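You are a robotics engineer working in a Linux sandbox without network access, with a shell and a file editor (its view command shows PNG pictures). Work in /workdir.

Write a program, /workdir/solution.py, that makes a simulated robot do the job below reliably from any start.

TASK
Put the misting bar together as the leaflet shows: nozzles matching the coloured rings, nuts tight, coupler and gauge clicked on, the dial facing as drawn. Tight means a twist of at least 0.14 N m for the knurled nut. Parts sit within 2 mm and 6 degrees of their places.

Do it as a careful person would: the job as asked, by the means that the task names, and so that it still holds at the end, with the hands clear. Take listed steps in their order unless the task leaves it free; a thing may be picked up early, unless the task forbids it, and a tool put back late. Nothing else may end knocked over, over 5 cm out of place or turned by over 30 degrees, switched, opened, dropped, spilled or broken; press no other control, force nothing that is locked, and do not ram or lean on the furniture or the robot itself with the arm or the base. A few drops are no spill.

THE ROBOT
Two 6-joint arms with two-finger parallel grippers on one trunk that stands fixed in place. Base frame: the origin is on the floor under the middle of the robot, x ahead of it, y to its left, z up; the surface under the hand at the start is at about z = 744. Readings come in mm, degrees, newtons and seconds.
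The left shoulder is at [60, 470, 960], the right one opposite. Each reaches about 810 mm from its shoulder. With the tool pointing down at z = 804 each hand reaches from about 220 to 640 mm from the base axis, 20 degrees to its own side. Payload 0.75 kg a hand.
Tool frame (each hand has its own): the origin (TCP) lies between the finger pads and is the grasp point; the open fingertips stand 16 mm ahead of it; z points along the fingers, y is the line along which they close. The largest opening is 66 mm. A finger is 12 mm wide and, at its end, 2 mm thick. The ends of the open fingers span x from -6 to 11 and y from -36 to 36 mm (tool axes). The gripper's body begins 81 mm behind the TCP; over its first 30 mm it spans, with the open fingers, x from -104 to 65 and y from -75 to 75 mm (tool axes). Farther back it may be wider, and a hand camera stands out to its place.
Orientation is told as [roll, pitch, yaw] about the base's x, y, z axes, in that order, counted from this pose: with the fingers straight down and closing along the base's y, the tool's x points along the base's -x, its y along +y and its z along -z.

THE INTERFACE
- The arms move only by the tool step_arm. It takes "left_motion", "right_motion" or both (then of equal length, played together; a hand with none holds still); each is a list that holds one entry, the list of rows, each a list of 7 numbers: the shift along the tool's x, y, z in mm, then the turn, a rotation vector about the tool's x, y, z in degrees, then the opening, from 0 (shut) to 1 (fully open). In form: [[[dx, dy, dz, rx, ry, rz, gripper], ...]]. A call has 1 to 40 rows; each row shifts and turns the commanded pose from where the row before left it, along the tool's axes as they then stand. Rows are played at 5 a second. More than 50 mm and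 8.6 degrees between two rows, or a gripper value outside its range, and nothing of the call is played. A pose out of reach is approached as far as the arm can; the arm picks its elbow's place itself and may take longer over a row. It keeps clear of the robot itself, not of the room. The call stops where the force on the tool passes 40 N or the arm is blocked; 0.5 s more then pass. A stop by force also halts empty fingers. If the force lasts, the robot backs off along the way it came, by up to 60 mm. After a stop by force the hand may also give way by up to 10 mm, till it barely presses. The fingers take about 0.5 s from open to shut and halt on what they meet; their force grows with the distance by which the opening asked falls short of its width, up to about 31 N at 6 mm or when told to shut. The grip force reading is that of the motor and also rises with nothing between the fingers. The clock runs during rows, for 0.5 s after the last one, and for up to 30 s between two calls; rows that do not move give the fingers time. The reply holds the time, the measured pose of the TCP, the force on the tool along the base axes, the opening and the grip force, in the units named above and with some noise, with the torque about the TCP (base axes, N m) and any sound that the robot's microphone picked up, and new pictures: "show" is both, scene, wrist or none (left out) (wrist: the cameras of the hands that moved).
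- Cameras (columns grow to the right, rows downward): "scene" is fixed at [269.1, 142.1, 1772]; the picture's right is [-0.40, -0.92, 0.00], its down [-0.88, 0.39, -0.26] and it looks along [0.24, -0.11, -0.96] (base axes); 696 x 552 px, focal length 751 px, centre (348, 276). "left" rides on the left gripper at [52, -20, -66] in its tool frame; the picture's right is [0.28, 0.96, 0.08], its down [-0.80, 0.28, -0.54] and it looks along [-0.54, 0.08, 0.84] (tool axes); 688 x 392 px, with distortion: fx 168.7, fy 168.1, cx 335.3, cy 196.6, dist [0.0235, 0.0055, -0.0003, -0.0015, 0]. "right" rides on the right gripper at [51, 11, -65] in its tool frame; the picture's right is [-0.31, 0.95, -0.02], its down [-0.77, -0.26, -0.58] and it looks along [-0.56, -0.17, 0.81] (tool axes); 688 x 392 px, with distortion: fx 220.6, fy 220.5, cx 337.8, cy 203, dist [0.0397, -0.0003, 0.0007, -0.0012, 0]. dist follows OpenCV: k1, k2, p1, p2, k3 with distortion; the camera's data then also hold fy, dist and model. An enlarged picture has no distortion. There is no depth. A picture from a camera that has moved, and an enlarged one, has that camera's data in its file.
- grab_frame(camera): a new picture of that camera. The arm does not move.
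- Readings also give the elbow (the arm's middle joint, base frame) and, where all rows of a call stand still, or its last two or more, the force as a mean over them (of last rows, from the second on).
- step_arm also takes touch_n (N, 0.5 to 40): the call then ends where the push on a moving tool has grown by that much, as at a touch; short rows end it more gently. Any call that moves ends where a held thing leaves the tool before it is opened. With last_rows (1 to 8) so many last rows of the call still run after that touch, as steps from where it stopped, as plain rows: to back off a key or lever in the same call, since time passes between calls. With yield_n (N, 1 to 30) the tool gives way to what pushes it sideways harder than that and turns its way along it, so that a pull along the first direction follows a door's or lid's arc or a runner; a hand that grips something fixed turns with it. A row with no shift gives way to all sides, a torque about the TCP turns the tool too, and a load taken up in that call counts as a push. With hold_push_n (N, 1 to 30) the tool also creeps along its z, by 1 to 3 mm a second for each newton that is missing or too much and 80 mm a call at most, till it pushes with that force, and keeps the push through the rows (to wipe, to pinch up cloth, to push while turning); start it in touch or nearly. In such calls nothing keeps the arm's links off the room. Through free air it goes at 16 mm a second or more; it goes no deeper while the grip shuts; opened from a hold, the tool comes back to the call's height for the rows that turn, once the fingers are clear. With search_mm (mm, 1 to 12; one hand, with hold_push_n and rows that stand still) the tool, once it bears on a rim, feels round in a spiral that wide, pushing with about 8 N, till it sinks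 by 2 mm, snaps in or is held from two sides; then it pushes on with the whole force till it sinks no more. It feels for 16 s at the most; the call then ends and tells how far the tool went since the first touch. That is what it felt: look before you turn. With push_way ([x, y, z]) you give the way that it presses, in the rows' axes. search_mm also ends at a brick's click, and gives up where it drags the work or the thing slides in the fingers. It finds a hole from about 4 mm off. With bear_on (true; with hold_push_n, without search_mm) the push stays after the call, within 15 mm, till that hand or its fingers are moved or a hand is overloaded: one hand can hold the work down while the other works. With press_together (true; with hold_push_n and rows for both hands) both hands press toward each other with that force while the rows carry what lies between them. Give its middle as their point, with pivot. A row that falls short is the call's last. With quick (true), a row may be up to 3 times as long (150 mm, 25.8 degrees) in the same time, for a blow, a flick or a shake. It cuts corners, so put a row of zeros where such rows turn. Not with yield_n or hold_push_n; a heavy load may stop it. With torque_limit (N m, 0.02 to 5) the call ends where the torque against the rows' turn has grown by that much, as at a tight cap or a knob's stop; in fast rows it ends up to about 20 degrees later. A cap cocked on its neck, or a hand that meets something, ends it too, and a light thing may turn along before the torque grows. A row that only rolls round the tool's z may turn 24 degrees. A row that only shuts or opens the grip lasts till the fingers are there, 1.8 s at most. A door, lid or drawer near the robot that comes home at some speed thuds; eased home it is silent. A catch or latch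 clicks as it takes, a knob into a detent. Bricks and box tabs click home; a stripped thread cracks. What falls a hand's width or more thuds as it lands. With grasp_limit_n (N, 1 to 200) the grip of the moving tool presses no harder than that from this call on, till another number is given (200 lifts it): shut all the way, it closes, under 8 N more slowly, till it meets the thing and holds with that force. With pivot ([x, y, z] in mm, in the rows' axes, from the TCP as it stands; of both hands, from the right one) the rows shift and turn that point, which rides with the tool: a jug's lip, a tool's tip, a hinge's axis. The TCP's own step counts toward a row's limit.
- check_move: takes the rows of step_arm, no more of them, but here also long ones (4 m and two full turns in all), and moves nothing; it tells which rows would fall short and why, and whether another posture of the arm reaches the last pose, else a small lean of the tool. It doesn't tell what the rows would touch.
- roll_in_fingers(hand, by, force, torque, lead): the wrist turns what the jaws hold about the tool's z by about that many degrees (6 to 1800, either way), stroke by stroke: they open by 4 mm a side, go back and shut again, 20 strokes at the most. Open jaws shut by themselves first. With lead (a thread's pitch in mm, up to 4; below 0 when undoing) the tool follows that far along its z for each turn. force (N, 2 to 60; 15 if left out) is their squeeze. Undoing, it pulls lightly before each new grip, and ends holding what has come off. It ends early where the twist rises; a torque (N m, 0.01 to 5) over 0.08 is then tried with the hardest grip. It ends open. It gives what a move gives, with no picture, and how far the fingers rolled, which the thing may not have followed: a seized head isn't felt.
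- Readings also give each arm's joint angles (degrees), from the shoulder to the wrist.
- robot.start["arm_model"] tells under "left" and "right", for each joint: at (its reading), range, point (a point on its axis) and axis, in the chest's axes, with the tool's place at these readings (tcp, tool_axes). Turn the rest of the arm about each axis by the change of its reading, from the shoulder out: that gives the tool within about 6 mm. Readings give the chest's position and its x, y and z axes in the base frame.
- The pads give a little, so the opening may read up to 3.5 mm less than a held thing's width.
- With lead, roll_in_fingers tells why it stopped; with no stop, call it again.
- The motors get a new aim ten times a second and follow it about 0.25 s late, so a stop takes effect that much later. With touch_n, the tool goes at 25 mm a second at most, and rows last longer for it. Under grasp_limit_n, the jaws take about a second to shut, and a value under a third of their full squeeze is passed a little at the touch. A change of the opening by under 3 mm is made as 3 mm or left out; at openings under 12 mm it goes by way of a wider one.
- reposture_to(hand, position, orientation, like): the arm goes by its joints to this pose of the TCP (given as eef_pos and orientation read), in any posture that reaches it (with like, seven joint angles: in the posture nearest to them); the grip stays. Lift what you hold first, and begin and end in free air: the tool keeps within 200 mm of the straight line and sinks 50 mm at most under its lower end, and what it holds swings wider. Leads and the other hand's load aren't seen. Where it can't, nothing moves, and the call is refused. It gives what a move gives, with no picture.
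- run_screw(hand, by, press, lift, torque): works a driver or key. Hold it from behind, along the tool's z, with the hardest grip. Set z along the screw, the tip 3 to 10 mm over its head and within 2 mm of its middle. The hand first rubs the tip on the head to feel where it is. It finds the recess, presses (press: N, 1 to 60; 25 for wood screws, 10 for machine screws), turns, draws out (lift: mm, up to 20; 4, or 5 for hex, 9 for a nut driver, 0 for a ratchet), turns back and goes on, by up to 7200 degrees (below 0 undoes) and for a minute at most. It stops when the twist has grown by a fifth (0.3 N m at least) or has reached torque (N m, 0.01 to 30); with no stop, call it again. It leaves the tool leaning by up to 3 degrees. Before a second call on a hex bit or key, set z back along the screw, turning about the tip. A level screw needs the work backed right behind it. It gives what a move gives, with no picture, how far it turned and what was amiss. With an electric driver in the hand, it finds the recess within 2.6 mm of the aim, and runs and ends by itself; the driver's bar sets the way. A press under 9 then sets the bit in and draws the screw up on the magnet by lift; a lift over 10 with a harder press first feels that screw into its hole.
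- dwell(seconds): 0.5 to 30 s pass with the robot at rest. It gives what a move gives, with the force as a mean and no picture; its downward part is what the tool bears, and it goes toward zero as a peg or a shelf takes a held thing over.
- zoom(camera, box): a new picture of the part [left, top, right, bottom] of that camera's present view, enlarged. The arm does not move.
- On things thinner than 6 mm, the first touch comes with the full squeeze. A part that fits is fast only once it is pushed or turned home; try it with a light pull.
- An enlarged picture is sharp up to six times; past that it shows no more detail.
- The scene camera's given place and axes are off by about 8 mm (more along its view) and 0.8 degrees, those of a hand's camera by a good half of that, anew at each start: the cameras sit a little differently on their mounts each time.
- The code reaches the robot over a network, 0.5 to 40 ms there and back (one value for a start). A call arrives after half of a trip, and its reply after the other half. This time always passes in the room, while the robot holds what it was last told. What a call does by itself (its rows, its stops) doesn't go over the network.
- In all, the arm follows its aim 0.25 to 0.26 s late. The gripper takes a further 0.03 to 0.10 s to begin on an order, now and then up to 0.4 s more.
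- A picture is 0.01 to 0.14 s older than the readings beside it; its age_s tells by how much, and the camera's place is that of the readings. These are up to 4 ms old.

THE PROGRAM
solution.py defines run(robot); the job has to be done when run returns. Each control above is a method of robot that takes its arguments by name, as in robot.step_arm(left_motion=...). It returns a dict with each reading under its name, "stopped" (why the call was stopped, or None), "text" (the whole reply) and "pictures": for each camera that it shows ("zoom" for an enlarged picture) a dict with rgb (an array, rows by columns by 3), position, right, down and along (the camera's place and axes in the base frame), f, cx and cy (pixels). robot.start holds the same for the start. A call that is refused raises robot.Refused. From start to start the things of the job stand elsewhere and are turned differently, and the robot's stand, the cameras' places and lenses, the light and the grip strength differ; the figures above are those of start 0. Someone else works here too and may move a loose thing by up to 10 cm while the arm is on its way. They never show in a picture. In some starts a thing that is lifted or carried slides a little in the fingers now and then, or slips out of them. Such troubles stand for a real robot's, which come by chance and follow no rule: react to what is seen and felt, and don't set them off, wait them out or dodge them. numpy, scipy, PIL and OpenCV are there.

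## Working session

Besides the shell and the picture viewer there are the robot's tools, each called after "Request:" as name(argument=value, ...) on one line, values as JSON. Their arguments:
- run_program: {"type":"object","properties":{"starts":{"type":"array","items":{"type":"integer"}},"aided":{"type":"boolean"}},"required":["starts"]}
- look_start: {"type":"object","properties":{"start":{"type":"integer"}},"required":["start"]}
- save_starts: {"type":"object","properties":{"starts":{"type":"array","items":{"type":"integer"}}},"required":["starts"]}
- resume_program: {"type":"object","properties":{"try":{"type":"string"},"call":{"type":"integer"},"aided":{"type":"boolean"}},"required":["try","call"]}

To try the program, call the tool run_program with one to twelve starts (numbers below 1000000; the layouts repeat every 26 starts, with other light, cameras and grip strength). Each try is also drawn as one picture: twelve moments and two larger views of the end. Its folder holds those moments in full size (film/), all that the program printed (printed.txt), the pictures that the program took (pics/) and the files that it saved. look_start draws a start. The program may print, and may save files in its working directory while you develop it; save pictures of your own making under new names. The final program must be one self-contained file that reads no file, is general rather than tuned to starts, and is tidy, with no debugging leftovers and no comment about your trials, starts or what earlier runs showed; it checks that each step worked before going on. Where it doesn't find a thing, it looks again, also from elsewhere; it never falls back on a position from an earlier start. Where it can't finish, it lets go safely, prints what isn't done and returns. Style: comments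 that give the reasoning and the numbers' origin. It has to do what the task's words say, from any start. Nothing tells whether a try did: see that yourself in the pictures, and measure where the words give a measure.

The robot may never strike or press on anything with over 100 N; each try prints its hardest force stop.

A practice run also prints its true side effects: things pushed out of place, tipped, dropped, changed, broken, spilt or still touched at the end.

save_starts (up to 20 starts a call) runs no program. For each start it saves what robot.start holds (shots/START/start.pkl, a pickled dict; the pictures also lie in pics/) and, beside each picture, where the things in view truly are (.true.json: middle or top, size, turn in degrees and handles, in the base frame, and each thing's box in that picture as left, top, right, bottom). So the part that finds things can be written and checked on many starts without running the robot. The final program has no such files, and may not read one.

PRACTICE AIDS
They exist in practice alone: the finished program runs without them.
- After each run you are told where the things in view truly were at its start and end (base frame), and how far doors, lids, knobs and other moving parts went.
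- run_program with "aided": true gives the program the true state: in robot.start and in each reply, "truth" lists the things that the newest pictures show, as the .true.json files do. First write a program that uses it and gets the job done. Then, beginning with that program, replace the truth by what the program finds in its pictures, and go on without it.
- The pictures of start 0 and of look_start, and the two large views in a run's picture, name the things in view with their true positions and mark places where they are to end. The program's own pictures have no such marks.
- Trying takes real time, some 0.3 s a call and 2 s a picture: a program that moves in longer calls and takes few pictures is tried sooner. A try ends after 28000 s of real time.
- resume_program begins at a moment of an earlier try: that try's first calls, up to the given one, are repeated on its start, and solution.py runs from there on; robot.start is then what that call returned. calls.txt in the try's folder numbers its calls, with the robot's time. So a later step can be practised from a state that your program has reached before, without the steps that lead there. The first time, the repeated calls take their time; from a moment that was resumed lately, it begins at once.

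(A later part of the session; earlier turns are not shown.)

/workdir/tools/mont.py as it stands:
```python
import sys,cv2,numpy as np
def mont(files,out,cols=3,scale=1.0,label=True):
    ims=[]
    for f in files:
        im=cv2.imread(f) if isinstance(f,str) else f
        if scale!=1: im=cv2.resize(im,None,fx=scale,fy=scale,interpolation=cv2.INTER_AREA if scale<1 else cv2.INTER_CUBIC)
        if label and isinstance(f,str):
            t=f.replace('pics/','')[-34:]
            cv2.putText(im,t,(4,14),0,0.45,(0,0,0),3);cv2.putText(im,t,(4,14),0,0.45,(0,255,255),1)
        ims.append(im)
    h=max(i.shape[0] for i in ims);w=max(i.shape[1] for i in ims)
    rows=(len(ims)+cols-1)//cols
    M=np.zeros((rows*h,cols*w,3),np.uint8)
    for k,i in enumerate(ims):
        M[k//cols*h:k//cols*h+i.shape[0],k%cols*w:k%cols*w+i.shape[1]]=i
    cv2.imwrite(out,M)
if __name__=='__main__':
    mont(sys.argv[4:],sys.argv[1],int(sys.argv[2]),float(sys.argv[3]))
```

```bash
cd /workdir && cat src/a_geometry.py src/b_shapes.py src/c_belief.py src/e_arm.py
```

```text
import collections
import contextlib
import functools
import itertools

import cv2
import numpy as np
from scipy.optimize import linear_sum_assignment
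from scipy.spatial import ConvexHull
from scipy.spatial.transform import Rotation

# ----------------------------------------------------------------------------------------------
# Geometry. Lengths are in mm, angles in degrees, poses are 4x4 matrices (or stacks of them).
# ----------------------------------------------------------------------------------------------

RAD = np.pi / 180
UP = np.array([0.0, 0.0, 1.0])
norm = np.linalg.norm


def shift(x=0.0, y=0.0, z=0.0):
    """Pure translation; arrays give a stack of them."""
    offset = np.stack(np.broadcast_arrays(x, y, z), -1)
    pose = np.tile(np.eye(4), offset.shape[:-1] + (1, 1))
    pose[..., :3, 3] = offset
    return pose


def spin(axis, angle):
    """Pure rotation about "x", "y" or "z"; an array of angles gives a stack."""
    angle = np.asarray(angle, float) * RAD
    i, j = {"x": (1, 2), "y": (2, 0), "z": (0, 1)}[axis]
    pose = np.tile(np.eye(4), angle.shape + (1, 1))
    pose[..., i, i] = pose[..., j, j] = np.cos(angle)
    pose[..., j, i] = np.sin(angle)
    pose[..., i, j] = -np.sin(angle)
    return pose


def frame(axes, origin):
    pose = np.eye(4)
    pose[:3, :3], pose[:3, 3] = axes, origin
    return pose


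def inverse(pose):
    return np.linalg.inv(pose)


def apply(pose, points):
    return np.asarray(points, float) @ pose[:3, :3].T + pose[:3, 3]


def turn(vector):
    """Rotation matrix of a rotation vector."""
    return cv2.Rodrigues(np.asarray(vector, float) * RAD)[0]


def turn_vector(axes):
    return Rotation.from_matrix(axes).as_rotvec(degrees=True)


def nudged(pose, by):
    """The pose shifted by by[:3] and turned by by[3:] about its own origin (outer axes)."""
    return frame(turn(by[3:]) @ pose[:3, :3], pose[:3, 3] + by[:3])


def difference(goal, pose):
    """The nudge that takes pose to goal."""
    return np.r_[goal[:3, 3] - pose[:3, 3], turn_vector(goal[:3, :3] @ pose[:3, :3].T)]


def ring(middle, radius, count=12):
    around = np.arange(count) * 2 * np.pi / count
    return middle + radius * np.c_[np.cos(around), np.sin(around)]


def heading(vector):
    return np.arctan2(vector[..., 1], vector[..., 0]) / RAD


def wrap(angle):
    return (angle + 180) % 360 - 180


def angle_between(a, b):
    return np.arctan2(norm(np.cross(a, b)), np.dot(a, b)) / RAD


def aligning(a, b):
    """Smallest rotation vector that takes direction a to direction b."""
    axis = np.cross(a, b)
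    return axis / max(norm(axis), 1e-9) * angle_between(a, b)
# ----------------------------------------------------------------------------------------------
# Shapes. Every thing is a few convex, one-coloured pieces. The sizes were measured on enlarged
# pictures. A part's frame has its origin in the middle of its lower end and z along its axis;
# the bar's lies on the table under its middle, with x from the blue end to the red one.
# ----------------------------------------------------------------------------------------------


class Piece:
    def __init__(self, colour, corners):
        self.colour = colour
        self.corners = np.asarray(corners, float)
        self.planes = np.unique(ConvexHull(self.corners).equations.round(4), axis=0)


def lathe(colour, profile, place=np.eye(4), sides=40):
    """Round piece with the given (radius, height) profile."""
    even = 2 / (1 + np.cos(np.pi / sides))  # the polygon then straddles the true circle
    rings = [np.c_[ring(0, even * r, sides), np.full(sides, z)] for r, z in profile]
    return Piece(colour, apply(place, np.concatenate(rings)))


def block(colour, xs, ys, zs, place=np.eye(4)):
    return Piece(colour, apply(place, list(itertools.product(xs, ys, zs))))


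RING_COLOURS = ("red", "yellow", "green", "green", "yellow")  # leaflet, from the blue end
PORT_X = (-120, -60, 0, 60, 120)
PORT_TOP = 63.75
STUB_X = {"coupler": -188, "gauge": 188}
STUB_TOP = 61.9
COLLAR_TOP = 45.8
TUBE_HEIGHT = 25.8
GAUGE_HEAD = shift(z=49.4) @ spin("x", -90)
LEAFLET_LEAN = spin("y", 28)


def bar_shape():
    along = shift(z=TUBE_HEIGHT) @ spin("y", 90)
    # The tube is cut into lengths so that those behind a camera can be left out.
    cuts = np.linspace(-170, 170, 9)
    pieces = [lathe("white", [(13.5, a), (13.5, b)], along) for a, b in zip(cuts, cuts[1:])]
    for end in (-1, 1):
        cap = [(15.5, 165.8), (16.5, 166.8), (16.5, 210.5), (15, 212)]
        pieces.append(lathe("white", [(r, end * x) for r, x in cap], along))
        for section in ([(44.75, 0), (44.75, 5.5), (17.8, 11.4)], [(17.8, 0.1), (17.8, 25.5)]):
            pieces.append(Piece("black", [(end * 152 + dx, side * y, z) for y, z in section
                                          for dx in (-8.7, 8.7) for side in (-1, 1)]))
    for x, colour in zip(PORT_X, RING_COLOURS):
        pieces += [lathe("white", [(12.8, TUBE_HEIGHT), (12.8, 51.85), (11.05, 53.9)], shift(x)),
                   lathe(colour, [(13.33, 42.2), (13.33, 51)], shift(x)),
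                   lathe("white", [(11.05, 53.9), (11.05, 62.75), (10.3, PORT_TOP)], shift(x))]
    for kind, colour, r in (("coupler", "blue", 6.7), ("gauge", "red", 4.96)):
        place = shift(STUB_X[kind])
        pieces += [lathe(colour, [(13.4, TUBE_HEIGHT), (13.4, 45.1), (12.7, COLLAR_TOP)], place),
                   lathe("brass", [(r, COLLAR_TOP), (r, 58.7), (r - 1.75, STUB_TOP)], place)]
    return pieces


@functools.lru_cache(maxsize=8)
def fingers_shape(width):
    """Both fingers in the tool frame: the two tip wedges, then the rear struts and knuckles."""
    def section(xs, ys, z):
        return [(x, y, z) for x in xs for y in ys]

    tip = section((-1.7, 8.3), (-0.12, 1.65), 16.2)
    middle = section((-18.2, 17.4), (4.47, 22.3), -30)
    root = section((-30.7, 10), (8, 38), -65)
    knuckle = [(14.6 + 12 * np.cos(a), y - slope * 12 * np.sin(a), -48.7 + 12 * np.sin(a))
               for a in np.arange(16) * np.pi / 8 for y, slope in ((7.1, 0.07), (27.5, 0.27))]
    return [Piece("black", np.add(corners, (0, width / 2, 0)) * (1, side, 1))
            for corners in (tip + middle, middle + root, knuckle) for side in (-1, 1)]


def socket(colour):
    return lathe(colour, [(12.1, 0), (12.8, 0.7), (12.8, 21.3), (10.6, 23.35)])


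SHAPES = {
    "bar": bar_shape(),
    "rack": [block("grey", (-100, 100), (-22, 22), (18, 18.1)),
             block("shade", (-100, 100), (-22, 22), (0, 18)),
             *(lathe("black", [(6, 18), (6, 18.2)], shift(x), sides=12) for x in range(-80, 81, 40))],
    "leaflet": [block("white", (0, 2), (-208, 208), (z, z + 25), LEAFLET_LEAN) for z in range(0, 300, 25)],
    # A gripper's rail, motor housing and wrist, in the tool frame.
    "gripper": [block("black", (-37, 35), (-77, 77), (-100, -69)),
                block("black", (-119, -35), (-27, 27), (-137, -91)),
                block("black", (-38, 38), (-38, 38), (-240, -100))],
    "strainer": [lathe("blue", [(8.92, 22), (8.92, 30.4), (8.42, 30.9)]),
                 lathe("blue", [(3.96, 30.9), (3.96, 35.45), (2.9, 36.9)]),
                 lathe("mesh", [(4.1, 0), (5.1, 1.5), (5.1, 22)])],
    "nut": [lathe("black", [(15.8, 0), (16.2, 1), (16.2, 19.65), (14.6, 21.35)])],
    "coupler": [socket("blue"),
                lathe("brass", [(7.8, 23.35), (7.8, 27.3)]),
                lathe("brass", [(5.65, 27.3), (5.65, 41.2), (4.7, 46.2)])],
    # The dial is the head's face toward -y.
    "gauge": [socket("red"),
              lathe("brass", [(5.3, 23.35), (5.3, 34.4)]),
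              lathe("black", [(18.4, -9.9), (19.4, -8.9), (19.4, 7.8), (17.9, 9.3)], GAUGE_HEAD),
              lathe("white", [(16.5, -10), (16.5, -9)], GAUGE_HEAD)],
    **{colour + " nozzle": [lathe(colour, [(8.96, 0), (8.96, 2.9)]),
                            lathe(colour, [(6.75, 2.9), (6.75, 16.1), (5, 18.9)])]
       for colour in sorted(set(RING_COLOURS))},
}

# Where the parts belong, as heights of their lower ends on the bar. A nut first rests on its port;
# three turns take it down onto the nozzle's flange.
SEAT_HEIGHT = {"strainer": 41.75, "nozzle": 72.65, "nut": PORT_TOP, "coupler": 46.3, "gauge": 46.3}
NUT_HOME = 57.2
# ----------------------------------------------------------------------------------------------
# Belief. The arms read several degrees wrong and the cameras sit some millimetres off, so one
# Kalman filter holds these errors together with the places of all things. A picture that shows
# two things then fixes one against the other, however poorly the camera itself is known.
# ----------------------------------------------------------------------------------------------


class Belief:
    """Mean and covariance of all uncertain quantities."""

    def __init__(self):
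        self.mean = np.zeros(0)
        self.cov = np.zeros((0, 0))

    def add(self, spread):
        slot = np.arange(len(spread)) + len(self.mean)
        self.mean = np.pad(self.mean, (0, len(spread)))
        self.cov = np.pad(self.cov, (0, len(spread)))
        self.blur(slot, spread)
        return slot

    def blur(self, slot, spread):
        self.cov[slot, slot] += np.square(spread)

    def fade(self, slot, spread, keep=0.0):
        """Forget all but the share keep of what is known about these quantities."""
        self.mean[slot] *= keep
        self.cov[slot] *= keep
        self.cov[:, slot] *= keep
        self.blur(slot, np.multiply(spread, np.sqrt(1 - keep ** 2)))

    def tie(self, slot, rates):
        """Let these quantities also vary with the others, at the given rates."""
        self.cov[slot] += rates @ self.cov
        self.cov[:, slot] += self.cov @ rates.T


class Node:
    """A frame that rides on a parent frame, with six uncertain offsets from its nominal place."""

    def __init__(self, belief, parent, place, spread):
        self.belief, self.parent, self.place = belief, parent, place
        self.slot = belief.add(spread)

    def parent_pose(self):
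        return self.parent.pose() if self.parent else np.eye(4)

    def local(self):
        return nudged(self.place, self.belief.mean[self.slot])

    def pose(self):
        return self.parent_pose() @ self.local()

    def attach(self, parent, place, spread):
        self.parent, self.place = parent, place
        self.belief.fade(self.slot, spread)

    def blur(self, spread):
        self.belief.blur(self.slot, spread)

    def jacobian(self):
        """How the frame moves with each quantity: speed at the base origin, then turn rate."""
        rates = self.parent.jacobian() if self.parent else np.zeros((6, len(self.belief.mean)))
        outer = self.parent_pose()
        axes, origin = outer[:3, :3], apply(outer, self.local()[:3, 3])
        rates[:3, self.slot[:3]] += axes
        rates[:, self.slot[3:]] += np.r_[np.cross(origin, axes.T).T, axes] * RAD
        return rates


class Thing(Node):
    """A thing rides on the table, a hand or the bar; it has no parent while its place is unknown."""

    def __init__(self, belief, kind, parent=None, spread=(0,) * 6):
        super().__init__(belief, parent, np.eye(4), spread)
        self.kind = kind

    @property
    def known(self):
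        return self.parent.known if isinstance(self.parent, Thing) else self.parent is not None

    @property
    def pieces(self):
        return fingers_shape(self.parent.width) if self.kind == "fingers" else SHAPES[self.kind]

    def corners(self):
        return apply(self.pose(), np.concatenate([piece.corners for piece in self.pieces]))
# ----------------------------------------------------------------------------------------------
# Arms. Link sizes and joint ranges are those of robot.start["arm_model"]. Joints, from the trunk
# out: waist, shoulder, elbow, forearm roll, wrist, tool roll.
# ----------------------------------------------------------------------------------------------

UPPER_ARM = np.array([59.55, 0, 300])
FOREARM, HAND = 300.0, 199.8
ELBOW_STRAIGHT = np.arctan2(UPPER_ARM[0], UPPER_ARM[2]) / RAD
DOWN = spin("y", 180)  # the tool at orientation [0, 0, 0]
OPEN = 66.0


def links(joints):
    """Frames of the six joints and of the tool, from the shoulder."""
    q = np.moveaxis(np.asarray(joints, float), -1, 0)
    steps = [spin("z", q[0]), spin("y", q[1]), shift(*UPPER_ARM) @ spin("y", q[2] - 90),
             shift(FOREARM) @ spin("x", q[3]), spin("y", q[4]), spin("x", q[5]),
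             shift(HAND) @ spin("y", 90)]
    return list(itertools.accumulate(steps, np.matmul))


def solve(poses):
    """Joints for tool poses given from the shoulder, with the elbow up and the wrist bent down.
    Beyond reach the arm comes out almost straight."""
    wrist = poses[..., :3, 3] - HAND * poses[..., :3, 2]
    upper = norm(UPPER_ARM)
    span = np.clip(norm(wrist, axis=-1), 50, upper + FOREARM - 3)
    lift = np.arccos(np.clip((upper ** 2 + span ** 2 - FOREARM ** 2) / (2 * upper * span), -1, 1))
    bend = np.arccos(np.clip((span ** 2 - upper ** 2 - FOREARM ** 2) / (2 * upper * FOREARM), -1, 1))
    waist = heading(wrist)
    shoulder = (np.arctan2(norm(wrist[..., :2], axis=-1), wrist[..., 2]) - lift) / RAD - ELBOW_STRAIGHT
    elbow = bend / RAD + ELBOW_STRAIGHT
    rest = spin("y", 90 - shoulder - elbow) @ spin("z", -waist) @ poses @ spin("y", -90)
    return np.stack([waist, shoulder, elbow, np.arctan2(rest[..., 1, 0], -rest[..., 2, 0]) / RAD,
                     np.arccos(np.clip(rest[..., 0, 0], -1, 1)) / RAD,
                     np.arctan2(rest[..., 0, 1], rest[..., 0, 2]) / RAD], -1)


def joint_axes(frames):
    """Direction of each joint's axis, and a point on it."""
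    return (np.array([f[:3, k] for f, k in zip(frames, (2, 1, 1, 0, 1, 0))]),
            np.array([f[:3, 3] for f in frames[:6]]))


def gravity_torques(joints):
    """Rough load on each joint in N m, from guessed link masses; only its trend matters."""
    frames = links(joints)
    axes, points = joint_axes(frames)
    masses = [(1, 0.8, UPPER_ARM / 2), (2, 0.7, (150, 0, 0)), (4, 0.3, (60, 0, 0)), (5, 0.5, (100, 0, 20))]
    torques = np.zeros(6)
    for link, kg, centre in masses:
        levers = apply(frames[link], centre) - points[:link + 1]
        torques[:link + 1] += (np.cross(levers, -9.8e-3 * kg * UP) * axes[:link + 1]).sum(1)
    return torques


class Arm(Node):
    """One arm. As a node it is the tool's true pose; `joints` is what the motors read."""

    # What the joint offsets leave unexplained of the tool's pose; it changes with the posture.
    SLACK = (0.5, 0.5, 0.5, 0.15, 0.15, 0.15)

    def __init__(self, belief, side, start):
        self.side = side
        shoulder = np.add(start["chest position"], start["arm_model"][side]["point"][1])
        self.base = shift(*shoulder.round())
        super().__init__(belief, Node(belief, None, self.base, (4, 4, 4, 0.3, 0.3, 0)), None, self.SLACK)
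        self.offsets = belief.add((1.2, 0.9, 0.9, 2.8, 1.8, 3))
        self.sag = belief.add((0, 0.1, 0.15, 1, 1, 0))  # degrees per N m
        self.fingers = Thing(belief, "fingers", self, (0.2, 0.1, 0.2, 0.1, 0.1, 0.1))
        self.body = Thing(belief, "gripper", self)
        self.joints = None
        self.read(start)
        # The task gives a hand camera's errors as a good half of 8 mm and 0.8 degrees.
        self.camera = Camera(self.belief, side, self, start, self.reading, (4.5, 4.5, 4.5, 0.5, 0.5, 0.5))

    def read(self, reply):
        def value(name):
            return np.array(reply[f"{self.side}_{name}"], float)

        roll, pitch, yaw = value("orientation")
        self.reading = shift(*value("eef_pos")) @ spin("z", yaw) @ spin("y", pitch) @ spin("x", roll) @ DOWN
        before, self.joints = self.joints, solve(inverse(self.base) @ self.reading)
        self.load = gravity_torques(self.joints)
        if before is not None:
            self.belief.fade(self.slot, self.SLACK, np.exp(-norm(self.joints - before) / 60))
        self.angles = value("joint angles")
        self.width, self.force, self.torque = float(value("gripper_width")), value("wrist_force"), value("torque")

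    def errors(self, load):
        return self.belief.mean[self.offsets] + self.belief.mean[self.sag] * load

    def local(self):
        return nudged(links(self.joints + self.errors(self.load))[-1], self.belief.mean[self.slot])

    def jacobian(self):
        rates = super().jacobian()
        axes, points = joint_axes(self.parent.pose() @ links(self.joints + self.errors(self.load)))
        per_joint = np.r_[np.cross(points, axes).T, axes.T] * RAD
        rates[:, self.offsets] += per_joint
        rates[:, self.sag] += per_joint * self.load
        return rates

    def reading_for(self, pose):
        """The reading at which the tool truly has this pose."""
        joints = solve(nudged(inverse(self.parent.pose()) @ pose, -self.belief.mean[self.slot]))
        return self.base @ links(joints - self.errors(gravity_torques(joints - self.belief.mean[self.offsets])))[-1]


class Camera(Node):
    def __init__(self, belief, name, parent, start, carrier, spread):
        data = start["pictures"][name]
        axes = Rotation.from_matrix(np.array([data["right"], data["down"], data["along"]]).T).as_matrix()
        super().__init__(belief, parent, inverse(carrier) @ frame(axes, data["position"]), spread)
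        self.name, self.lens = name, data
```

```bash
cd /workdir && cat src/d_vision.py src/g_bench.py; cat tools/hooks.py tools/dbg.py exp/x3.py b.sh l.sh tools/sub.py
```

```text
# ----------------------------------------------------------------------------------------------
# Vision. A thing is measured by drawing its colour boundaries where the belief expects them and
# pulling them onto the edges in the picture.
# ----------------------------------------------------------------------------------------------

COLOURS = {"red": (155, 48, 50), "yellow": (170, 135, 38), "green": (42, 105, 58),
           "blue": (45, 78, 145), "white": (185, 185, 182), "black": (42, 43, 45),
           "brass": (105, 78, 30), "mesh": (110, 115, 125), "grey": (140, 138, 138),
           "shade": (75, 74, 74), "table": (100, 120, 138)}


def tone(rgb):
    """Log brightness and two log colour ratios. Differences of these don't depend on a camera's
    gain or colour cast; brightness counts a third, since shading changes it."""
    axes = np.array([[0.2, 0.2, 0.2], [0.707, -0.707, 0], [0.408, 0.408, -0.816]], np.float32)
    return np.log(np.asarray(rgb, np.float32) + 10) @ axes.T


TONES = {name: tone(rgb) for name, rgb in COLOURS.items()}


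def likeness(step, contrast):
    """How well steps in tone match the expected ones, from 0 to 1."""
    full, size = norm(contrast, axis=-1), norm(step, axis=-1) + 1e-6
    along = np.maximum((step * contrast).sum(-1) / full, 0)
    return np.minimum(2.5 * along / full, 1) * (along / size) ** 2


class Picture:
    """An undistorted picture, with the node of the camera that took it."""

    def __init__(self, data, camera):
        self.camera = camera
        self.focal = np.array([data["f"], data.get("fy", data["f"])])
        self.centre = np.array([data["cx"], data["cy"]]) - 0.5  # counted from a pixel's middle
        self.rgb = np.asarray(data["rgb"], np.float32)
        self.size = np.array(self.rgb.shape[1::-1])
        valid = np.ones(self.rgb.shape[:2], np.float32)
        if "dist" in data:
            lens = np.c_[np.r_[np.diag(self.focal), [[0, 0]]], np.r_[self.centre, 1]]
            maps = cv2.initUndistortRectifyMap(lens, np.array(data["dist"], float), None, lens,
                                               self.rgb.shape[1::-1], cv2.CV_32FC1)
            self.rgb = cv2.remap(self.rgb, *maps, cv2.INTER_LINEAR, borderMode=cv2.BORDER_REPLICATE)
            valid = cv2.remap(valid, *maps, cv2.INTER_NEAREST)
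        self.valid = cv2.erode(valid, np.ones((9, 9)), borderValue=0)
        self.tone = tone(cv2.GaussianBlur(self.rgb, (0, 0), 0.7))

    def pixels(self, seen):
        """Where points given in the camera's frame appear."""
        return seen[..., :2] / seen[..., 2:] * self.focal + self.centre

    def rays(self, pixels):
        flat = (np.asarray(pixels, float) - self.centre) / self.focal
        return np.concatenate([flat, np.ones(flat.shape[:-1] + (1,))], -1)

    def project(self, points):
        seen = apply(inverse(self.camera.pose()), points)
        seen[..., 2] = np.maximum(seen[..., 2], 1)
        return self.pixels(seen)

    def tones_at(self, points):
        """The tone where each point appears; outside the picture, that at its border."""
        pixels = self.project(points).round().clip(0, self.size - 1).astype(int)
        return self.tone[pixels[..., 1], pixels[..., 0]]

    def on_level(self, pixels, height):
        """The points at this height that appear at the given pixels."""
        eye = self.camera.pose()
        rays = self.rays(pixels) @ eye[:3, :3].T
        return eye[:3, 3] + rays * (height - eye[2, 3]) / np.minimum(rays[..., 2:], -1e-3)


def sample(image, pixels):
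    """The image at a two-dimensional array of pixel positions."""
    return cv2.remap(image, pixels.astype(np.float32), None, cv2.INTER_LINEAR,
                     borderMode=cv2.BORDER_REPLICATE)


class View:
    """The pieces of some things as one camera sees them."""

    NEAR = 8  # a camera shows nothing that is nearer

    def __init__(self, picture, things, base=None):
        self.picture = picture
        self.items = list(base.items) if base else []
        to_camera = inverse(picture.camera.pose())
        for thing in things:
            pose = to_camera @ thing.pose()
            for piece in thing.pieces:
                seen = apply(pose, piece.corners)
                if seen[:, 2].max() > self.NEAR:
                    pixels = picture.pixels(np.c_[seen[:, :2], np.maximum(seen[:, 2], 0.1)])
                    low, high = pixels.min(0), pixels.max(0)
                    if (high > 0).all() and (low < picture.size).all():
                        self.items.append((thing, piece, pose, seen, low, high))

    def first_hits(self, pixels):
        """Number of the piece seen at each pixel, -1 for the background."""
        rays = self.picture.rays(pixels)
        depth, hit = np.full(len(pixels), np.inf), np.full(len(pixels), -1)
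        boxes = np.array([item[4:] for item in self.items]).reshape(-1, 2, 2)
        overlap = (boxes[:, 0] <= pixels.max(0, initial=-np.inf)) & (boxes[:, 1] >= pixels.min(0, initial=np.inf))
        for number in np.flatnonzero(overlap.all(1)):
            _, piece, pose, _, low, high = self.items[number]
            near = np.flatnonzero(((pixels >= low) & (pixels <= high)).all(1))
            if len(near):
                normals = piece.planes[:, :3] @ pose[:3, :3].T
                slopes = rays[near] @ normals.T + 1e-12
                depths = (normals @ pose[:3, 3] - piece.planes[:, 3]) / slopes
                enter = np.where(slopes < 0, depths, self.NEAR).max(1)
                leave = np.where(slopes > 0, depths, np.inf).min(1)
                nearer = (enter < leave) & (enter < depth[near])
                depth[near[nearer]], hit[near[nearer]] = enter[nearer], number
        return hit

    def rim(self, number, spacing):
        """Evenly spaced points on one piece's silhouette, with their outward normals."""
        seen = self.items[number][3]
        pixels = self.picture.pixels(seen)
        a = cv2.convexHull(pixels.astype(np.float32), returnPoints=False)[:, 0]
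        b = np.roll(a, -1)
        sides = pixels[b] - pixels[a]
        lengths = norm(sides, axis=1) + 1e-9
        walked = np.r_[0, np.cumsum(lengths)]
        step = max(2.0, spacing * self.picture.focal[0] / seen[:, 2].mean())
        stops = np.arange(step / 2, walked[-1], max(step, walked[-1] / 300))
        side = np.searchsorted(walked, stops) - 1
        share = (stops - walked[side]) / lengths[side]
        start, end = seen[a[side]], seen[b[side]]
        share = share * start[:, 2] / (share * start[:, 2] + (1 - share) * end[:, 2])
        normals = sides[side, ::-1] * [1, -1] / lengths[side, None]
        return np.c_[start + share[:, None] * (end - start), normals, np.full(len(side), number)]


class Outline:
    """Visible colour boundaries of some pieces, with one colour for `gap` px on either side."""

    def __init__(self, view, numbers, spacing, gap):
        rims = np.concatenate([np.zeros((0, 6))] + [view.rim(n, spacing) for n in numbers])
        pixels = view.picture.pixels(rims[:, :3])
        if len(rims):
            inside = sample(view.picture.valid, pixels[None])[0] > 0.99
            rims, pixels = rims[inside], pixels[inside]
        probes = np.concatenate([pixels + d * rims[:, 3:5] for d in (-gap, -0.3, 0.3, gap)])
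        hits = view.first_hits(probes).reshape(4, -1)
        colours = np.array([item[1].colour for item in view.items] + ["table"])[hits]
        keep = ((hits[1] == rims[:, 5]) & (colours[0] == colours[1]) & (colours[2] == colours[3])
                & (colours[1] != colours[2]))
        self.picture, self.count = view.picture, int(keep.sum())
        self.seen, self.normals, self.pixels = rims[keep, :3], rims[keep, 3:5], pixels[keep]
        self.inner, self.outer = colours[1, keep], colours[2, keep]
        self.contrast = np.array([TONES[a] - TONES[b] for a, b in zip(self.inner, self.outer)])
        # Wire mesh and the rack's sides may be lighter or darker than a pale background.
        self.vague = np.isin(self.inner, ("mesh", "shade")) & np.isin(self.outer, ("table", "white"))

    def likeness(self, step):
        any_edge = np.minimum(norm(step, axis=-1) / 0.1, 1) * 0.5
        return np.where(self.vague, any_edge, likeness(step, self.contrast))

    def edges(self, reach):
        """Distance along each normal to the best edge within reach, and its likeness."""
        steps = np.arange(-np.ceil(reach) - 2, np.ceil(reach) + 2.1, 0.5)
        line = self.pixels + steps[:, None, None] * self.normals
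        beside = self.normals[:, ::-1] * [0.7, -0.7]
        rgb = (sample(self.picture.rgb, line - beside) + sample(self.picture.rgb, line + beside)) / 2
        tones = tone(rgb)
        match = self.likeness(tones[:-6] - tones[6:])
        slope, steps = norm(rgb[2:-4] - rgb[4:-2], axis=-1), steps[3:-3]
        peak = (slope[1:-1] >= slope[:-2]) & (slope[1:-1] > slope[2:])
        merit = (match * slope ** 0.5 * np.exp(-0.5 * (steps[:, None] / reach) ** 2))[1:-1] * peak
        best, each = merit.argmax(0) + 1, np.arange(self.count)
        before, top, after = (slope[best + d, each] for d in (-1, 0, 1))
        between = 0.25 * (after - before) / np.maximum(2 * top - before - after, 1e-6)
        return steps[best] + between.clip(-0.25, 0.25), match[best, each] * peak[best - 1, each]


class Fit:
    """One thing fitted to one picture. The belief changes only when the fit is accepted.

    All that matters here is the thing's pose against the camera, so the work is done on those six
    numbers, scaled to unit spread (`move`); `gain` carries them back to the whole belief."""

    def __init__(self, picture, thing, others):
        self.picture, self.thing, self.belief = picture, thing, thing.belief
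        # Only the fingers' tips are drawn exactly, and only the leaflet's foot shows against the table.
        self.pieces = thing.pieces[:{"fingers": 2, "leaflet": 4}.get(thing.kind)]
        self.moving = [thing] + [other for other in others if other.parent is thing]
        self.backdrop = View(picture, [other for other in others if other not in self.moving])
        self.spacing = 2.5 if thing.kind == "bar" else 1.0
        rates = thing.jacobian() - picture.camera.jacobian()
        scaled = rates * np.repeat([1, 500], 3)[:, None]
        spreads, axes = np.linalg.eigh(scaled @ self.belief.cov @ scaled.T)
        self.gain = self.belief.cov @ scaled.T @ axes / np.sqrt(np.maximum(spreads, 1e-6))
        self.rates = rates @ self.gain
        self.move, self.left = np.zeros(6), np.eye(6)
        self.support = self.length = 0.0
        if self.search():
            self.refine()

    def outline(self, gap):
        """The outline at the present estimate, and how its pixels shift with `move`."""
        mean = self.belief.mean
        self.belief.mean = mean + self.gain @ self.move
        view, eye = View(self.picture, self.moving, self.backdrop), self.picture.camera.pose()
        self.belief.mean = mean
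        numbers = [n for n, (thing, piece, _, seen, _, _) in enumerate(view.items)
                   if thing is self.thing and piece in self.pieces and seen[:, 2].min() > View.NEAR]
        outline = Outline(view, numbers, self.spacing, gap)
        points = apply(eye, outline.seen)
        speeds = (self.rates[:3].T + np.cross(self.rates[3:].T, points[:, None])) @ eye[:3, :3]
        depth = outline.seen[:, None, 2:]
        flow = (speeds[..., :2] - speeds[..., 2:] * outline.seen[:, None, :2] / depth) / depth
        return outline, flow * self.picture.focal

    def search(self):
        """Try random poses, ever closer round the best ones, until edges are within reach."""
        dice = np.random.default_rng(0)
        outline, flow = self.outline(1.5)
        if outline.count < 8:
            return False
        scale = self.picture.focal[0] / np.median(outline.seen[:, 2])
        root = 1.4 * np.eye(6)
        for _ in range(6):
            doubt = np.sqrt(np.median(((root.T @ flow) ** 2).sum((1, 2))) / 2)
            if doubt < max(1.2, 0.3 * scale):
                break
            gap = float(np.clip(doubt / 2, 1.5, max(1.5, 3 * scale)))
            wide, wide_flow = self.outline(gap)
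            if wide.count >= 8:
                outline, flow = wide, wide_flow
            else:
                outline, flow = self.outline(1.5)
                if outline.count < 8:
                    return False
            tries = dice.normal(size=(400, 6)) * dice.choice([0.4, 1, 1], (400, 1)) @ root.T
            pixels = outline.pixels + np.tensordot(tries, flow, (1, 1))
            inner, outer = (sample(self.picture.tone, pixels + d * outline.normals) for d in (-gap, gap))
            merit = outline.likeness(inner - outer).mean(1) - 0.003 * ((self.move + tries) ** 2).sum(1)
            best = tries[np.argsort(-merit)[:20]]
            weights = np.exp(-np.arange(20) / 4)
            middle = weights @ best / weights.sum()
            self.move = self.move + middle
            scatter = (best - middle).T * weights @ (best - middle) / weights.sum()
            root = np.linalg.cholesky(scatter + 0.03 * root @ root.T)
        return True

    def refine(self):
        for reach in (1.5, 1.0, 0.6, 0.6):
            outline, flow = self.outline(1.5)
            if outline.count < 8:
                self.support = self.length = 0.0
                return
            scale = self.picture.focal[0] / outline.seen[:, 2]
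            offsets, match = outline.edges(reach * max(3.0, np.median(scale)))
            # A seventh unknown takes up the little by which blur makes an outline fatter.
            noise = np.hypot(0.35, 0.08 * scale)
            slopes = np.c_[(flow * outline.normals[:, None]).sum(-1), 0.5 * noise]
            # Neighbouring points share their errors, so all count as a few independent ones.
            share = min(1.0, (60 if self.thing.kind == "bar" else 25) / outline.count)
            step = np.zeros(7)
            for width in (4, 3, 2, 2):
                misses = (offsets - slopes @ step) / (noise * width * reach / 0.6)
                weights = share * match * (match > 0.2) / (noise * (1 + misses ** 2)) ** 2
                left = np.linalg.inv(np.eye(7) + slopes.T * weights @ slopes)
                step = left @ (slopes.T @ (weights * offsets) - np.r_[self.move, 0])
            self.move, self.left = self.move + step[:6], left[:6, :6]
        found = (np.abs(offsets - slopes @ step) < 3 * noise) & (match > 0.3)
        weights = np.where(outline.vague, 0.2, 1.0)
        self.support = float(weights @ found / weights.sum())
        self.length = float(weights @ np.maximum(self.spacing, 2 / scale))
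        self.dbg = outline, found, offsets - slopes @ step  # DBG

    def place(self):
        return nudged(self.thing.place, (self.belief.mean + self.gain @ self.move)[self.thing.slot])

    def accept(self):
        self.belief.mean = self.belief.mean + self.gain @ self.move
        self.belief.cov = self.belief.cov - self.gain @ (np.eye(6) - self.left) @ self.gain.T
# ----------------------------------------------------------------------------------------------
# Finding things. Cheap tests suggest where a missing thing may be, and a fit decides.
# ----------------------------------------------------------------------------------------------

NOZZLES = [colour + " nozzle" for colour in RING_COLOURS]
PARTS = ["gauge", "coupler"] + NOZZLES + ["strainer"] * 5 + ["nut"] * 5
WORK_AREA = ((190, 880), (-850, 850))  # from the robot's base plate out to the arms' reach

# The ways in which a part can rest, as turns about its x. Those with a thin end lie a little tipped.
RESTS = {"gauge": (95, 0, -95), "coupler": (90, 0), "strainer": (0, 80), "nut": (0, 90),
         **dict.fromkeys(NOZZLES, (0, 99.5))}

# The pale rectangle by which a big thing is spotted: place on it, half sizes, headings to try.
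PLATES = {"bar": (shift(z=TUBE_HEIGHT), 212, 14, np.arange(0, 180, 3)),
          "leaflet": (LEAFLET_LEAN @ shift(z=150) @ spin("y", -90) @ spin("z", -90), 208, 150,
                      np.arange(-60, 61, 3)),
          "rack": (shift(z=15), 100, 24, np.arange(0, 180, 6))}


def colour_of(kind):
    return SHAPES[kind][0].colour


def telling_length(thing):
    """So much outline has to be in view to say whether a thing is there."""
    return 300 if thing.kind in PLATES else 35


def blob_centre(kind):
    corners = np.concatenate([p.corners for p in SHAPES[kind] if p.colour == colour_of(kind)])
    return np.array([0, 0, (corners[:, 2].min() + corners[:, 2].max()) / 2])


def resting(kind, tip):
    """Pose of a part that rests on the table with its coloured body over the origin."""
    pose = spin("x", tip) @ shift(*-blob_centre(kind))
    return shift(z=-min(apply(pose, piece.corners)[:, 2].min() for piece in SHAPES[kind])) @ pose


def plate_guesses(picture, kind, level):
    """The few places at which a big thing's rectangle is paler inside than outside all round."""
    place, long, wide, headings = PLATES[kind]
    xs, ys, turns = (grid.ravel() for grid in np.meshgrid(*(np.arange(*r, 12) for r in WORK_AREA), headings))
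    guesses = np.c_[xs, ys, turns, 0.0 * xs]
    if kind == "leaflet":
        rim = [((x * long, -wide), (0, -1)) for x in (0, -0.9, 0.9, -0.5, 0.5)]
        rim += [((side * long, y * wide), (side, 0)) for y in (-0.8, -0.4) for side in (-1, 1)]
    else:
        rim = [((x * long, side * wide), (0, side)) for x in (0.15, -0.42, 0.42, -0.15, -0.96, 0.96) for side in (-1, 1)]
        rim += [((side * long, 0), (side, 0)) for side in (-1, 1)]

    def tones(point):
        x, y, z = apply(place, np.r_[point, 0])
        offsets = (x + 1j * y) * np.exp(1j * RAD * guesses[:, 2])
        return picture.tones_at(np.c_[guesses[:, 0] + offsets.real, guesses[:, 1] + offsets.imag, np.full(len(offsets), level + z)])

    for count, (point, outward) in enumerate(np.array(rim)):
        guesses[:, 3] += likeness(tones(point - 12 * outward) - tones(point + 16 * outward), TONES[colour_of(kind)] - TONES["table"])
        if count >= 2:
            guesses = guesses[np.argsort(-guesses[:, 3])[:max(500, len(guesses) // 3)]]
    for _ in range(5):
        if len(guesses):
            x, y, angle, _ = guesses[0]
            yield from shift(x, y) @ spin("z", [angle, angle + 180] if kind == "bar" else [angle])
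            guesses = guesses[norm(guesses[:, :2] - (x, y), axis=1) > 20]


def blobs(picture, colours, level):
    """Pixels at which a part-sized patch stands out from its surroundings in one of the colours."""
    xs, ys = np.meshgrid(*(np.arange(*r, 2.0) for r in WORK_AREA))
    pixels = picture.project(np.stack([xs, ys, 0 * xs + level + 15], -1))
    above = sample(picture.tone, pixels)
    step = cv2.GaussianBlur(above, (0, 0), 2.2) - cv2.GaussianBlur(above, (0, 0), 9)
    for colour in colours:
        match = likeness(step, 4 * (TONES[colour] - TONES["table"])).astype(np.float32)
        match = cv2.GaussianBlur(match, (0, 0), 3 if colour == "black" else 1.5)
        peaks = (match == cv2.dilate(match, np.ones((13, 13)))) & (match > 0.12) & (sample(picture.valid, pixels) > 0.99)
        for pixel in pixels[peaks][np.argsort(-match[peaks])][:20]:
            yield colour, pixel


class Bench(Rig):
    """The rig with what it knows of the table and the things on it."""

    def __init__(self, robot):
        super().__init__(robot)
        self.table = Node(self.belief, None, shift(z=744), (0, 0, 8, 0, 0, 0))  # as the task gives it
        self.bar, self.leaflet, self.rack = (Thing(self.belief, kind) for kind in PLATES)
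        self.parts = [Thing(self.belief, kind) for kind in PARTS]
        self.things = [self.bar, self.leaflet, self.rack] + self.parts

    def level(self):
        return self.table.pose()[2, 3]

    def known(self):
        return [thing for thing in self.things if thing.known]

    def missing(self):
        return [thing for thing in self.things if not thing.parent]

    def in_sight(self):
        return self.known() + [thing for hand in self.hands for thing in (hand.fingers, hand.body)]

    def measure(self, picture, thing, support=0.55, slide=None):
        """Refine a thing's place. Gives whether it is there, or None if the picture doesn't tell.
        The thing is taken to have moved by about `slide` if that fits clearly better."""
        fit = Fit(picture, thing, self.in_sight())
        if slide and fit.support < 0.88:
            unblurred = self.belief.cov.copy()
            thing.blur(slide)
            moved = Fit(picture, thing, self.in_sight())
            if moved.support > max(fit.support + 0.12, support) and moved.length > telling_length(thing) / 2:
                log("slid", thing.kind, fit.support, moved.support, difference(moved.place(), thing.local()))  # DBG
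                fit = moved
            else:
                self.belief.cov = unblurred
        note_fit(picture, fit)  # DBG
        if fit.length > 20 and fit.support > support:
            if thing not in (self.leaflet, self.rack):  # these are drawn too roughly to learn from
                fit.accept()
            return True
        return False if fit.length > telling_length(thing) and fit.support < support - 0.15 else None

    def suppose(self, thing, place, spread, camera):
        """Put a thing where a camera seems to show it; its place shares that camera's errors."""
        thing.attach(self.table, place, spread)
        point, rates = thing.pose()[:3, 3], camera.jacobian() - self.table.jacobian()
        speeds, ray = rates[:3] + np.cross(rates[3:].T, point).T, point - camera.pose()[:3, 3]
        self.belief.tie(thing.slot[:2], speeds[:2] - np.outer(ray[:2] / ray[2], speeds[2]))

    def choose(self, picture, guesses, support):
        """Of guesses (thing, place, spread), likeliest first, keep the one that fits best, if any."""
        best = 0, None, None
        for thing, place, spread in guesses:
            self.suppose(thing, place, spread, picture.camera)
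            fit = Fit(picture, thing, self.in_sight())
            merit = fit.length * (fit.support - 0.5) ** 2
            if fit.support > support and fit.length > telling_length(thing) and merit > best[0]:
                best = merit, thing, (fit.place(), spread)
                chosen = fit  # DBG
            thing.parent = None
            if merit == best[0] and fit.support > 0.93:
                break
        if best[1]:
            self.suppose(best[1], *best[2], picture.camera)
            note_fit(picture, chosen, "found")  # DBG
            self.measure(picture, best[1])

    def bare(self, picture, spots):
        """Whether the table's own colour shows at these spots (x, y). That colour is taken from
        round the things that are known, since every camera has its own cast."""
        def on_table(places):
            return np.insert(places, 2, self.level(), axis=-1)

        known = on_table(np.concatenate([ring(t.pose()[:2, 3], r) for t in self.known() for r in (45, 90)]))
        pixels = picture.project(known)
        shown = (sample(picture.valid, pixels[None])[0] > 0.99) & (View(picture, self.in_sight()).first_hits(pixels) < 0)
        if not shown.any():
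            return np.zeros(spots.shape[:-1], bool)
        step = picture.tones_at(on_table(spots)) - np.median(picture.tones_at(known[shown]), 0)
        return norm(step / (0.3, 0.1, 0.13), axis=-1) < 1

    def discover(self, picture, fallen=True):
        """Look for all missing things in a picture; with `fallen`, also in their rarer rests."""
        for thing in self.missing():
            if thing.kind in PLATES:
                places = plate_guesses(picture, thing.kind, self.level())
                self.choose(picture, [(thing, place, (9, 9, 0, 0, 0, 3)) for place in places], 0.65)
        colours = dict.fromkeys(colour_of(part.kind) for part in self.parts if not part.parent)
        for colour, pixel in blobs(picture, colours, self.level()) if colours and self.known() else ():
            taken = View(picture, self.in_sight()).first_hits(ring(pixel, 2)).max() >= 0
            if not taken and self.bare(picture, ring(picture.on_level(pixel, self.level() + 10)[:2], 35)).mean() > 0.3:
                parts = {part.kind: part for part in self.missing() if colour_of(part.kind) == colour}
                usual = [(part, RESTS[kind][0]) for kind, part in parts.items()]
                rare = [(part, tip) for kind, part in parts.items() for tip in RESTS[kind][1:] if fallen]
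                self.choose(picture, [guess for part, tip in usual + rare for guess in self.guesses(picture, pixel, part, tip)], 0.7)

    def guesses(self, picture, pixel, part, tip):
        rest, lies = resting(part.kind, tip), tip != 0
        x, y, _ = picture.on_level(pixel, self.level() + apply(rest, blob_centre(part.kind))[2])
        headings = np.arange(0, 360, 45) if lies or part.kind == "gauge" else [0]
        spread = (3, 3, 0.3 * lies, 2 * lies, 2 * lies, 15 * (len(headings) > 1))
        return [(part, place, spread) for place in shift(x, y) @ spin("z", headings) @ rest]

    def review(self, picture, fallen=True):
        """Check all that a picture shows against what is known: refine, give up as gone, or find."""
        for thing in self.known():
            slide = (8, 8, 0, 0, 0, 4) if thing is self.bar else None
            if thing.parent is self.table and self.measure(picture, thing, slide=slide) is False:
                log("gone", thing.kind, thing.pose()[:3, 3])  # DBG
                thing.parent = None
        self.discover(picture, fallen)
import pickle,time,sys,types,traceback
np.set_printoptions(precision=1,suppress=True,linewidth=220)
_L=open('log.txt','w');NC=[0];_F=[];LAST=[None]
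def flush():
    if _F:
        fs=_F[:];_F.clear();p=fs[0][0]
        print(NC[0],'  see',p.camera.name,' '.join('%s%s%.2f/%d'%('+'*bool(t),f.thing.kind[:3],f.support,f.length) for _,f,t in fs if f.length>5),file=_L)
        cv2.imwrite(f'd{NC[0]:04d}.jpg',draw_fit(p,[f for _,f,t in fs]))
def log(*a): flush();print(NC[0],*[('%.2f'%x if isinstance(x,float) else x) for x in a],file=_L,flush=True)
def note_fit(p,f,tag=''): _F.append((p,f,tag))
def note_call(rig,c,r):
    flush();NC[0]+=1;LAST[0]=r
    ex=' | '.join(l for l in r['text'].split('\n') if l.strip() and 'joints allow' not in l and 'stops so far' not in l and not l.startswith(('left_','right_','chest','time_s')))
    if c not in('zoom','grab_frame') and (r['stopped'] or ex): log('TEXT',c,ex[:400])
def _mod():
    m=sys.modules.setdefault(Rig.__module__,types.ModuleType(Rig.__module__));m.__dict__.update({k:v for k,v in globals().items() if isinstance(v,type)})
def save(j,name):
    r=j.robot;j.robot=None;_mod();pickle.dump((j,NC[0]),open(name+'.pkl','wb'));j.robot=r;log('SAVED',name)
def restore(robot,path):
    _mod();j,NC[0]=pickle.load(open(path,'rb'));j.robot=robot;return j
def draw_fit(pic,fits,sc=1):
    im=cv2.resize((255*(pic.rgb[...,::-1].clip(0,255)/255)**.8).astype(np.uint8),None,fx=sc,fy=sc,interpolation=cv2.INTER_CUBIC)
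    for f in fits:
        if not hasattr(f,'dbg'): continue
        o,ok,_=f.dbg
        for u,g in zip(o.pixels,ok): cv2.circle(im,tuple(np.round(((u+.5)*sc-.5)*16).astype(int)),8,(0,255,0) if g else (255,0,255),-1,cv2.LINE_AA,4)
        cv2.putText(im,'%.2f'%f.support,tuple((o.pixels.max(0)*sc).clip(12,pic.size*sc-[30,3]).astype(int)),0,.4,(0,255,255),1)
    return im
def run(robot):
    j=Job(robot)
    try:
        j.prepare()
        for s in STEPS: j.do_step(s)
        log('DONE')
    except Unfinished as e: log('UNFINISHED',e);print(e)
    for h in j.hands: j.park(h)
cd /workdir; python3 tools/build.py tools/dbg.py tools/hooks.py "$@" && python3 -m py_compile solution.py
# usage: bash l.sh [exclude-regex] [run dir]
cd /workdir; d=${2:-$(ls -dt runs/* | head -1)}; grep -vE "^[0-9]+ +(${1:-see|land|sink}) " $d/log.txt | sed -E 's/ +/ /g;s/\[ /[/g;s/ \]/]/g' | cut -c1-190
def sub(f,a,b,n=1):
    import glob
    if len(f)==1: f=glob.glob(f'/workdir/src/{f}_*.py')[0]
    s=open(f).read();assert a in s,(f,a);open(f,'w').write(s.replace(a,b,n))
def between(f,a,z,b):
    import glob
    if len(f)==1: f=glob.glob(f'/workdir/src/{f}_*.py')[0]
    s=open(f).read();i=s.index(a);j=s.index(z,i+1) if z else len(s);open(f,'w').write(s[:i]+b+s[j:])
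```

```bash
cd /workdir && ls runs/032_start1/d09*.jpg | tr '\n' ' '; grep -nE "^9[0-4][0-9] " runs/032_start1/log.txt | grep -vE "land |sink " | sed -E 's/ +/ /g' | cut -c1-200 | head -40; rm -f v/a.png; python3 tools/mont.py v/a.png 2 1 runs/032_start1/d0922.jpg runs/032_start1/d0938.jpg
```

```text
runs/032_start1/d0904.jpg runs/032_start1/d0905.jpg runs/032_start1/d0912.jpg runs/032_start1/d0914.jpg runs/032_start1/d0921.jpg runs/032_start1/d0922.jpg runs/032_start1/d0937.jpg runs/032_start1/d0938.jpg runs/032_start1/d0941.jpg runs/032_start1/d0948.jpg runs/032_start1/d0954.jpg runs/032_start1/d0962.jpg runs/032_start1/d0965.jpg runs/032_start1/d0968.jpg runs/032_start1/d0971.jpg runs/032_start1/d0973.jpg runs/032_start1/d0976.jpg runs/032_start1/d0979.jpg runs/032_start1/d0982.jpg runs/032_start1/d0984.jpg runs/032_start1/d0986.jpg runs/032_start1/d0989.jpg runs/032_start1/d0991.jpg 793:900 landed 0 [ 0.6 0.6 0.7 0.6 -0.3 0.5]
794:901 took gauge 37.20 38.80
795:904 see right bar0.97/332 rac0.96/558
796:905 see right gau0.72/120
801:908 landed 0 [ 0.9 1.4 0.1 0.5 -0.2 0.3]
803:912 see right bar0.96/337 rac0.95/537 gau0.90/142
804:912 LEG gauge [308. -12.3] right cost 0.0 to 188 lean [0. 0.]
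805:914 see right bar0.93/897 lea0.89/222 rac1.00/90 gau0.84/138
810:917 landed 0 [ 0.7 0.2 -0.1 0. -0. 0.3]
811:918 took gauge 16.80 19.20
812:921 see right bar0.91/379 lea1.00/291
813:922 slid gauge 0.52 0.80 [ 0.3 -0. 5.4 0.3 0.8 0.8]
814:922 see right gau0.80/94
819:925 landed 0 [ 0.5 -0.5 0.2 0.3 0. 0.5]
825:930 inserted gauge 188 -0.03
826:931 press 12 [-1. 1.2 14.6]
827:932 press 18 [ 0.3 1.1 19.9]
828:933 TEXT step_arm heard: snap | 
829:933 press 24 [-5.2 -2.6 25.4]
830:937 see right bar0.97/417 lea0.82/226 rac0.97/47
831:938 slid gauge 0.61 0.84 [-2.8 -0.4 -5.7 -0.8 0.9 -0.3]
832:938 see right gau0.84/99
833:938 seated True [-2.8 -0.4 -5.7 -0.8 0.9 -0.3]
834:938 LEG gauge [ 484.1 -149.6] right cost 1.0 to 188 lean [1.2 0. ]
835:941 see right bar0.88/322
840:944 landed 0 [-0.3 0.2 -1. -0.1 0.4 0.3]
841:945 took gauge 16.80 19.20
842:948 see right bar0.07/377
843:948 gone bar [485.6 35.4 745.7]
844:948 see right 
845:949 TEXT step_arm heard: thud | | stopped in row 29 (right hand): the held thing left the tool; the commanded pose is now the measured one
846:949 BLOCKED stopped in row 29 (right hand): the held thing left the tool; the commanded pose is now the measured one
```

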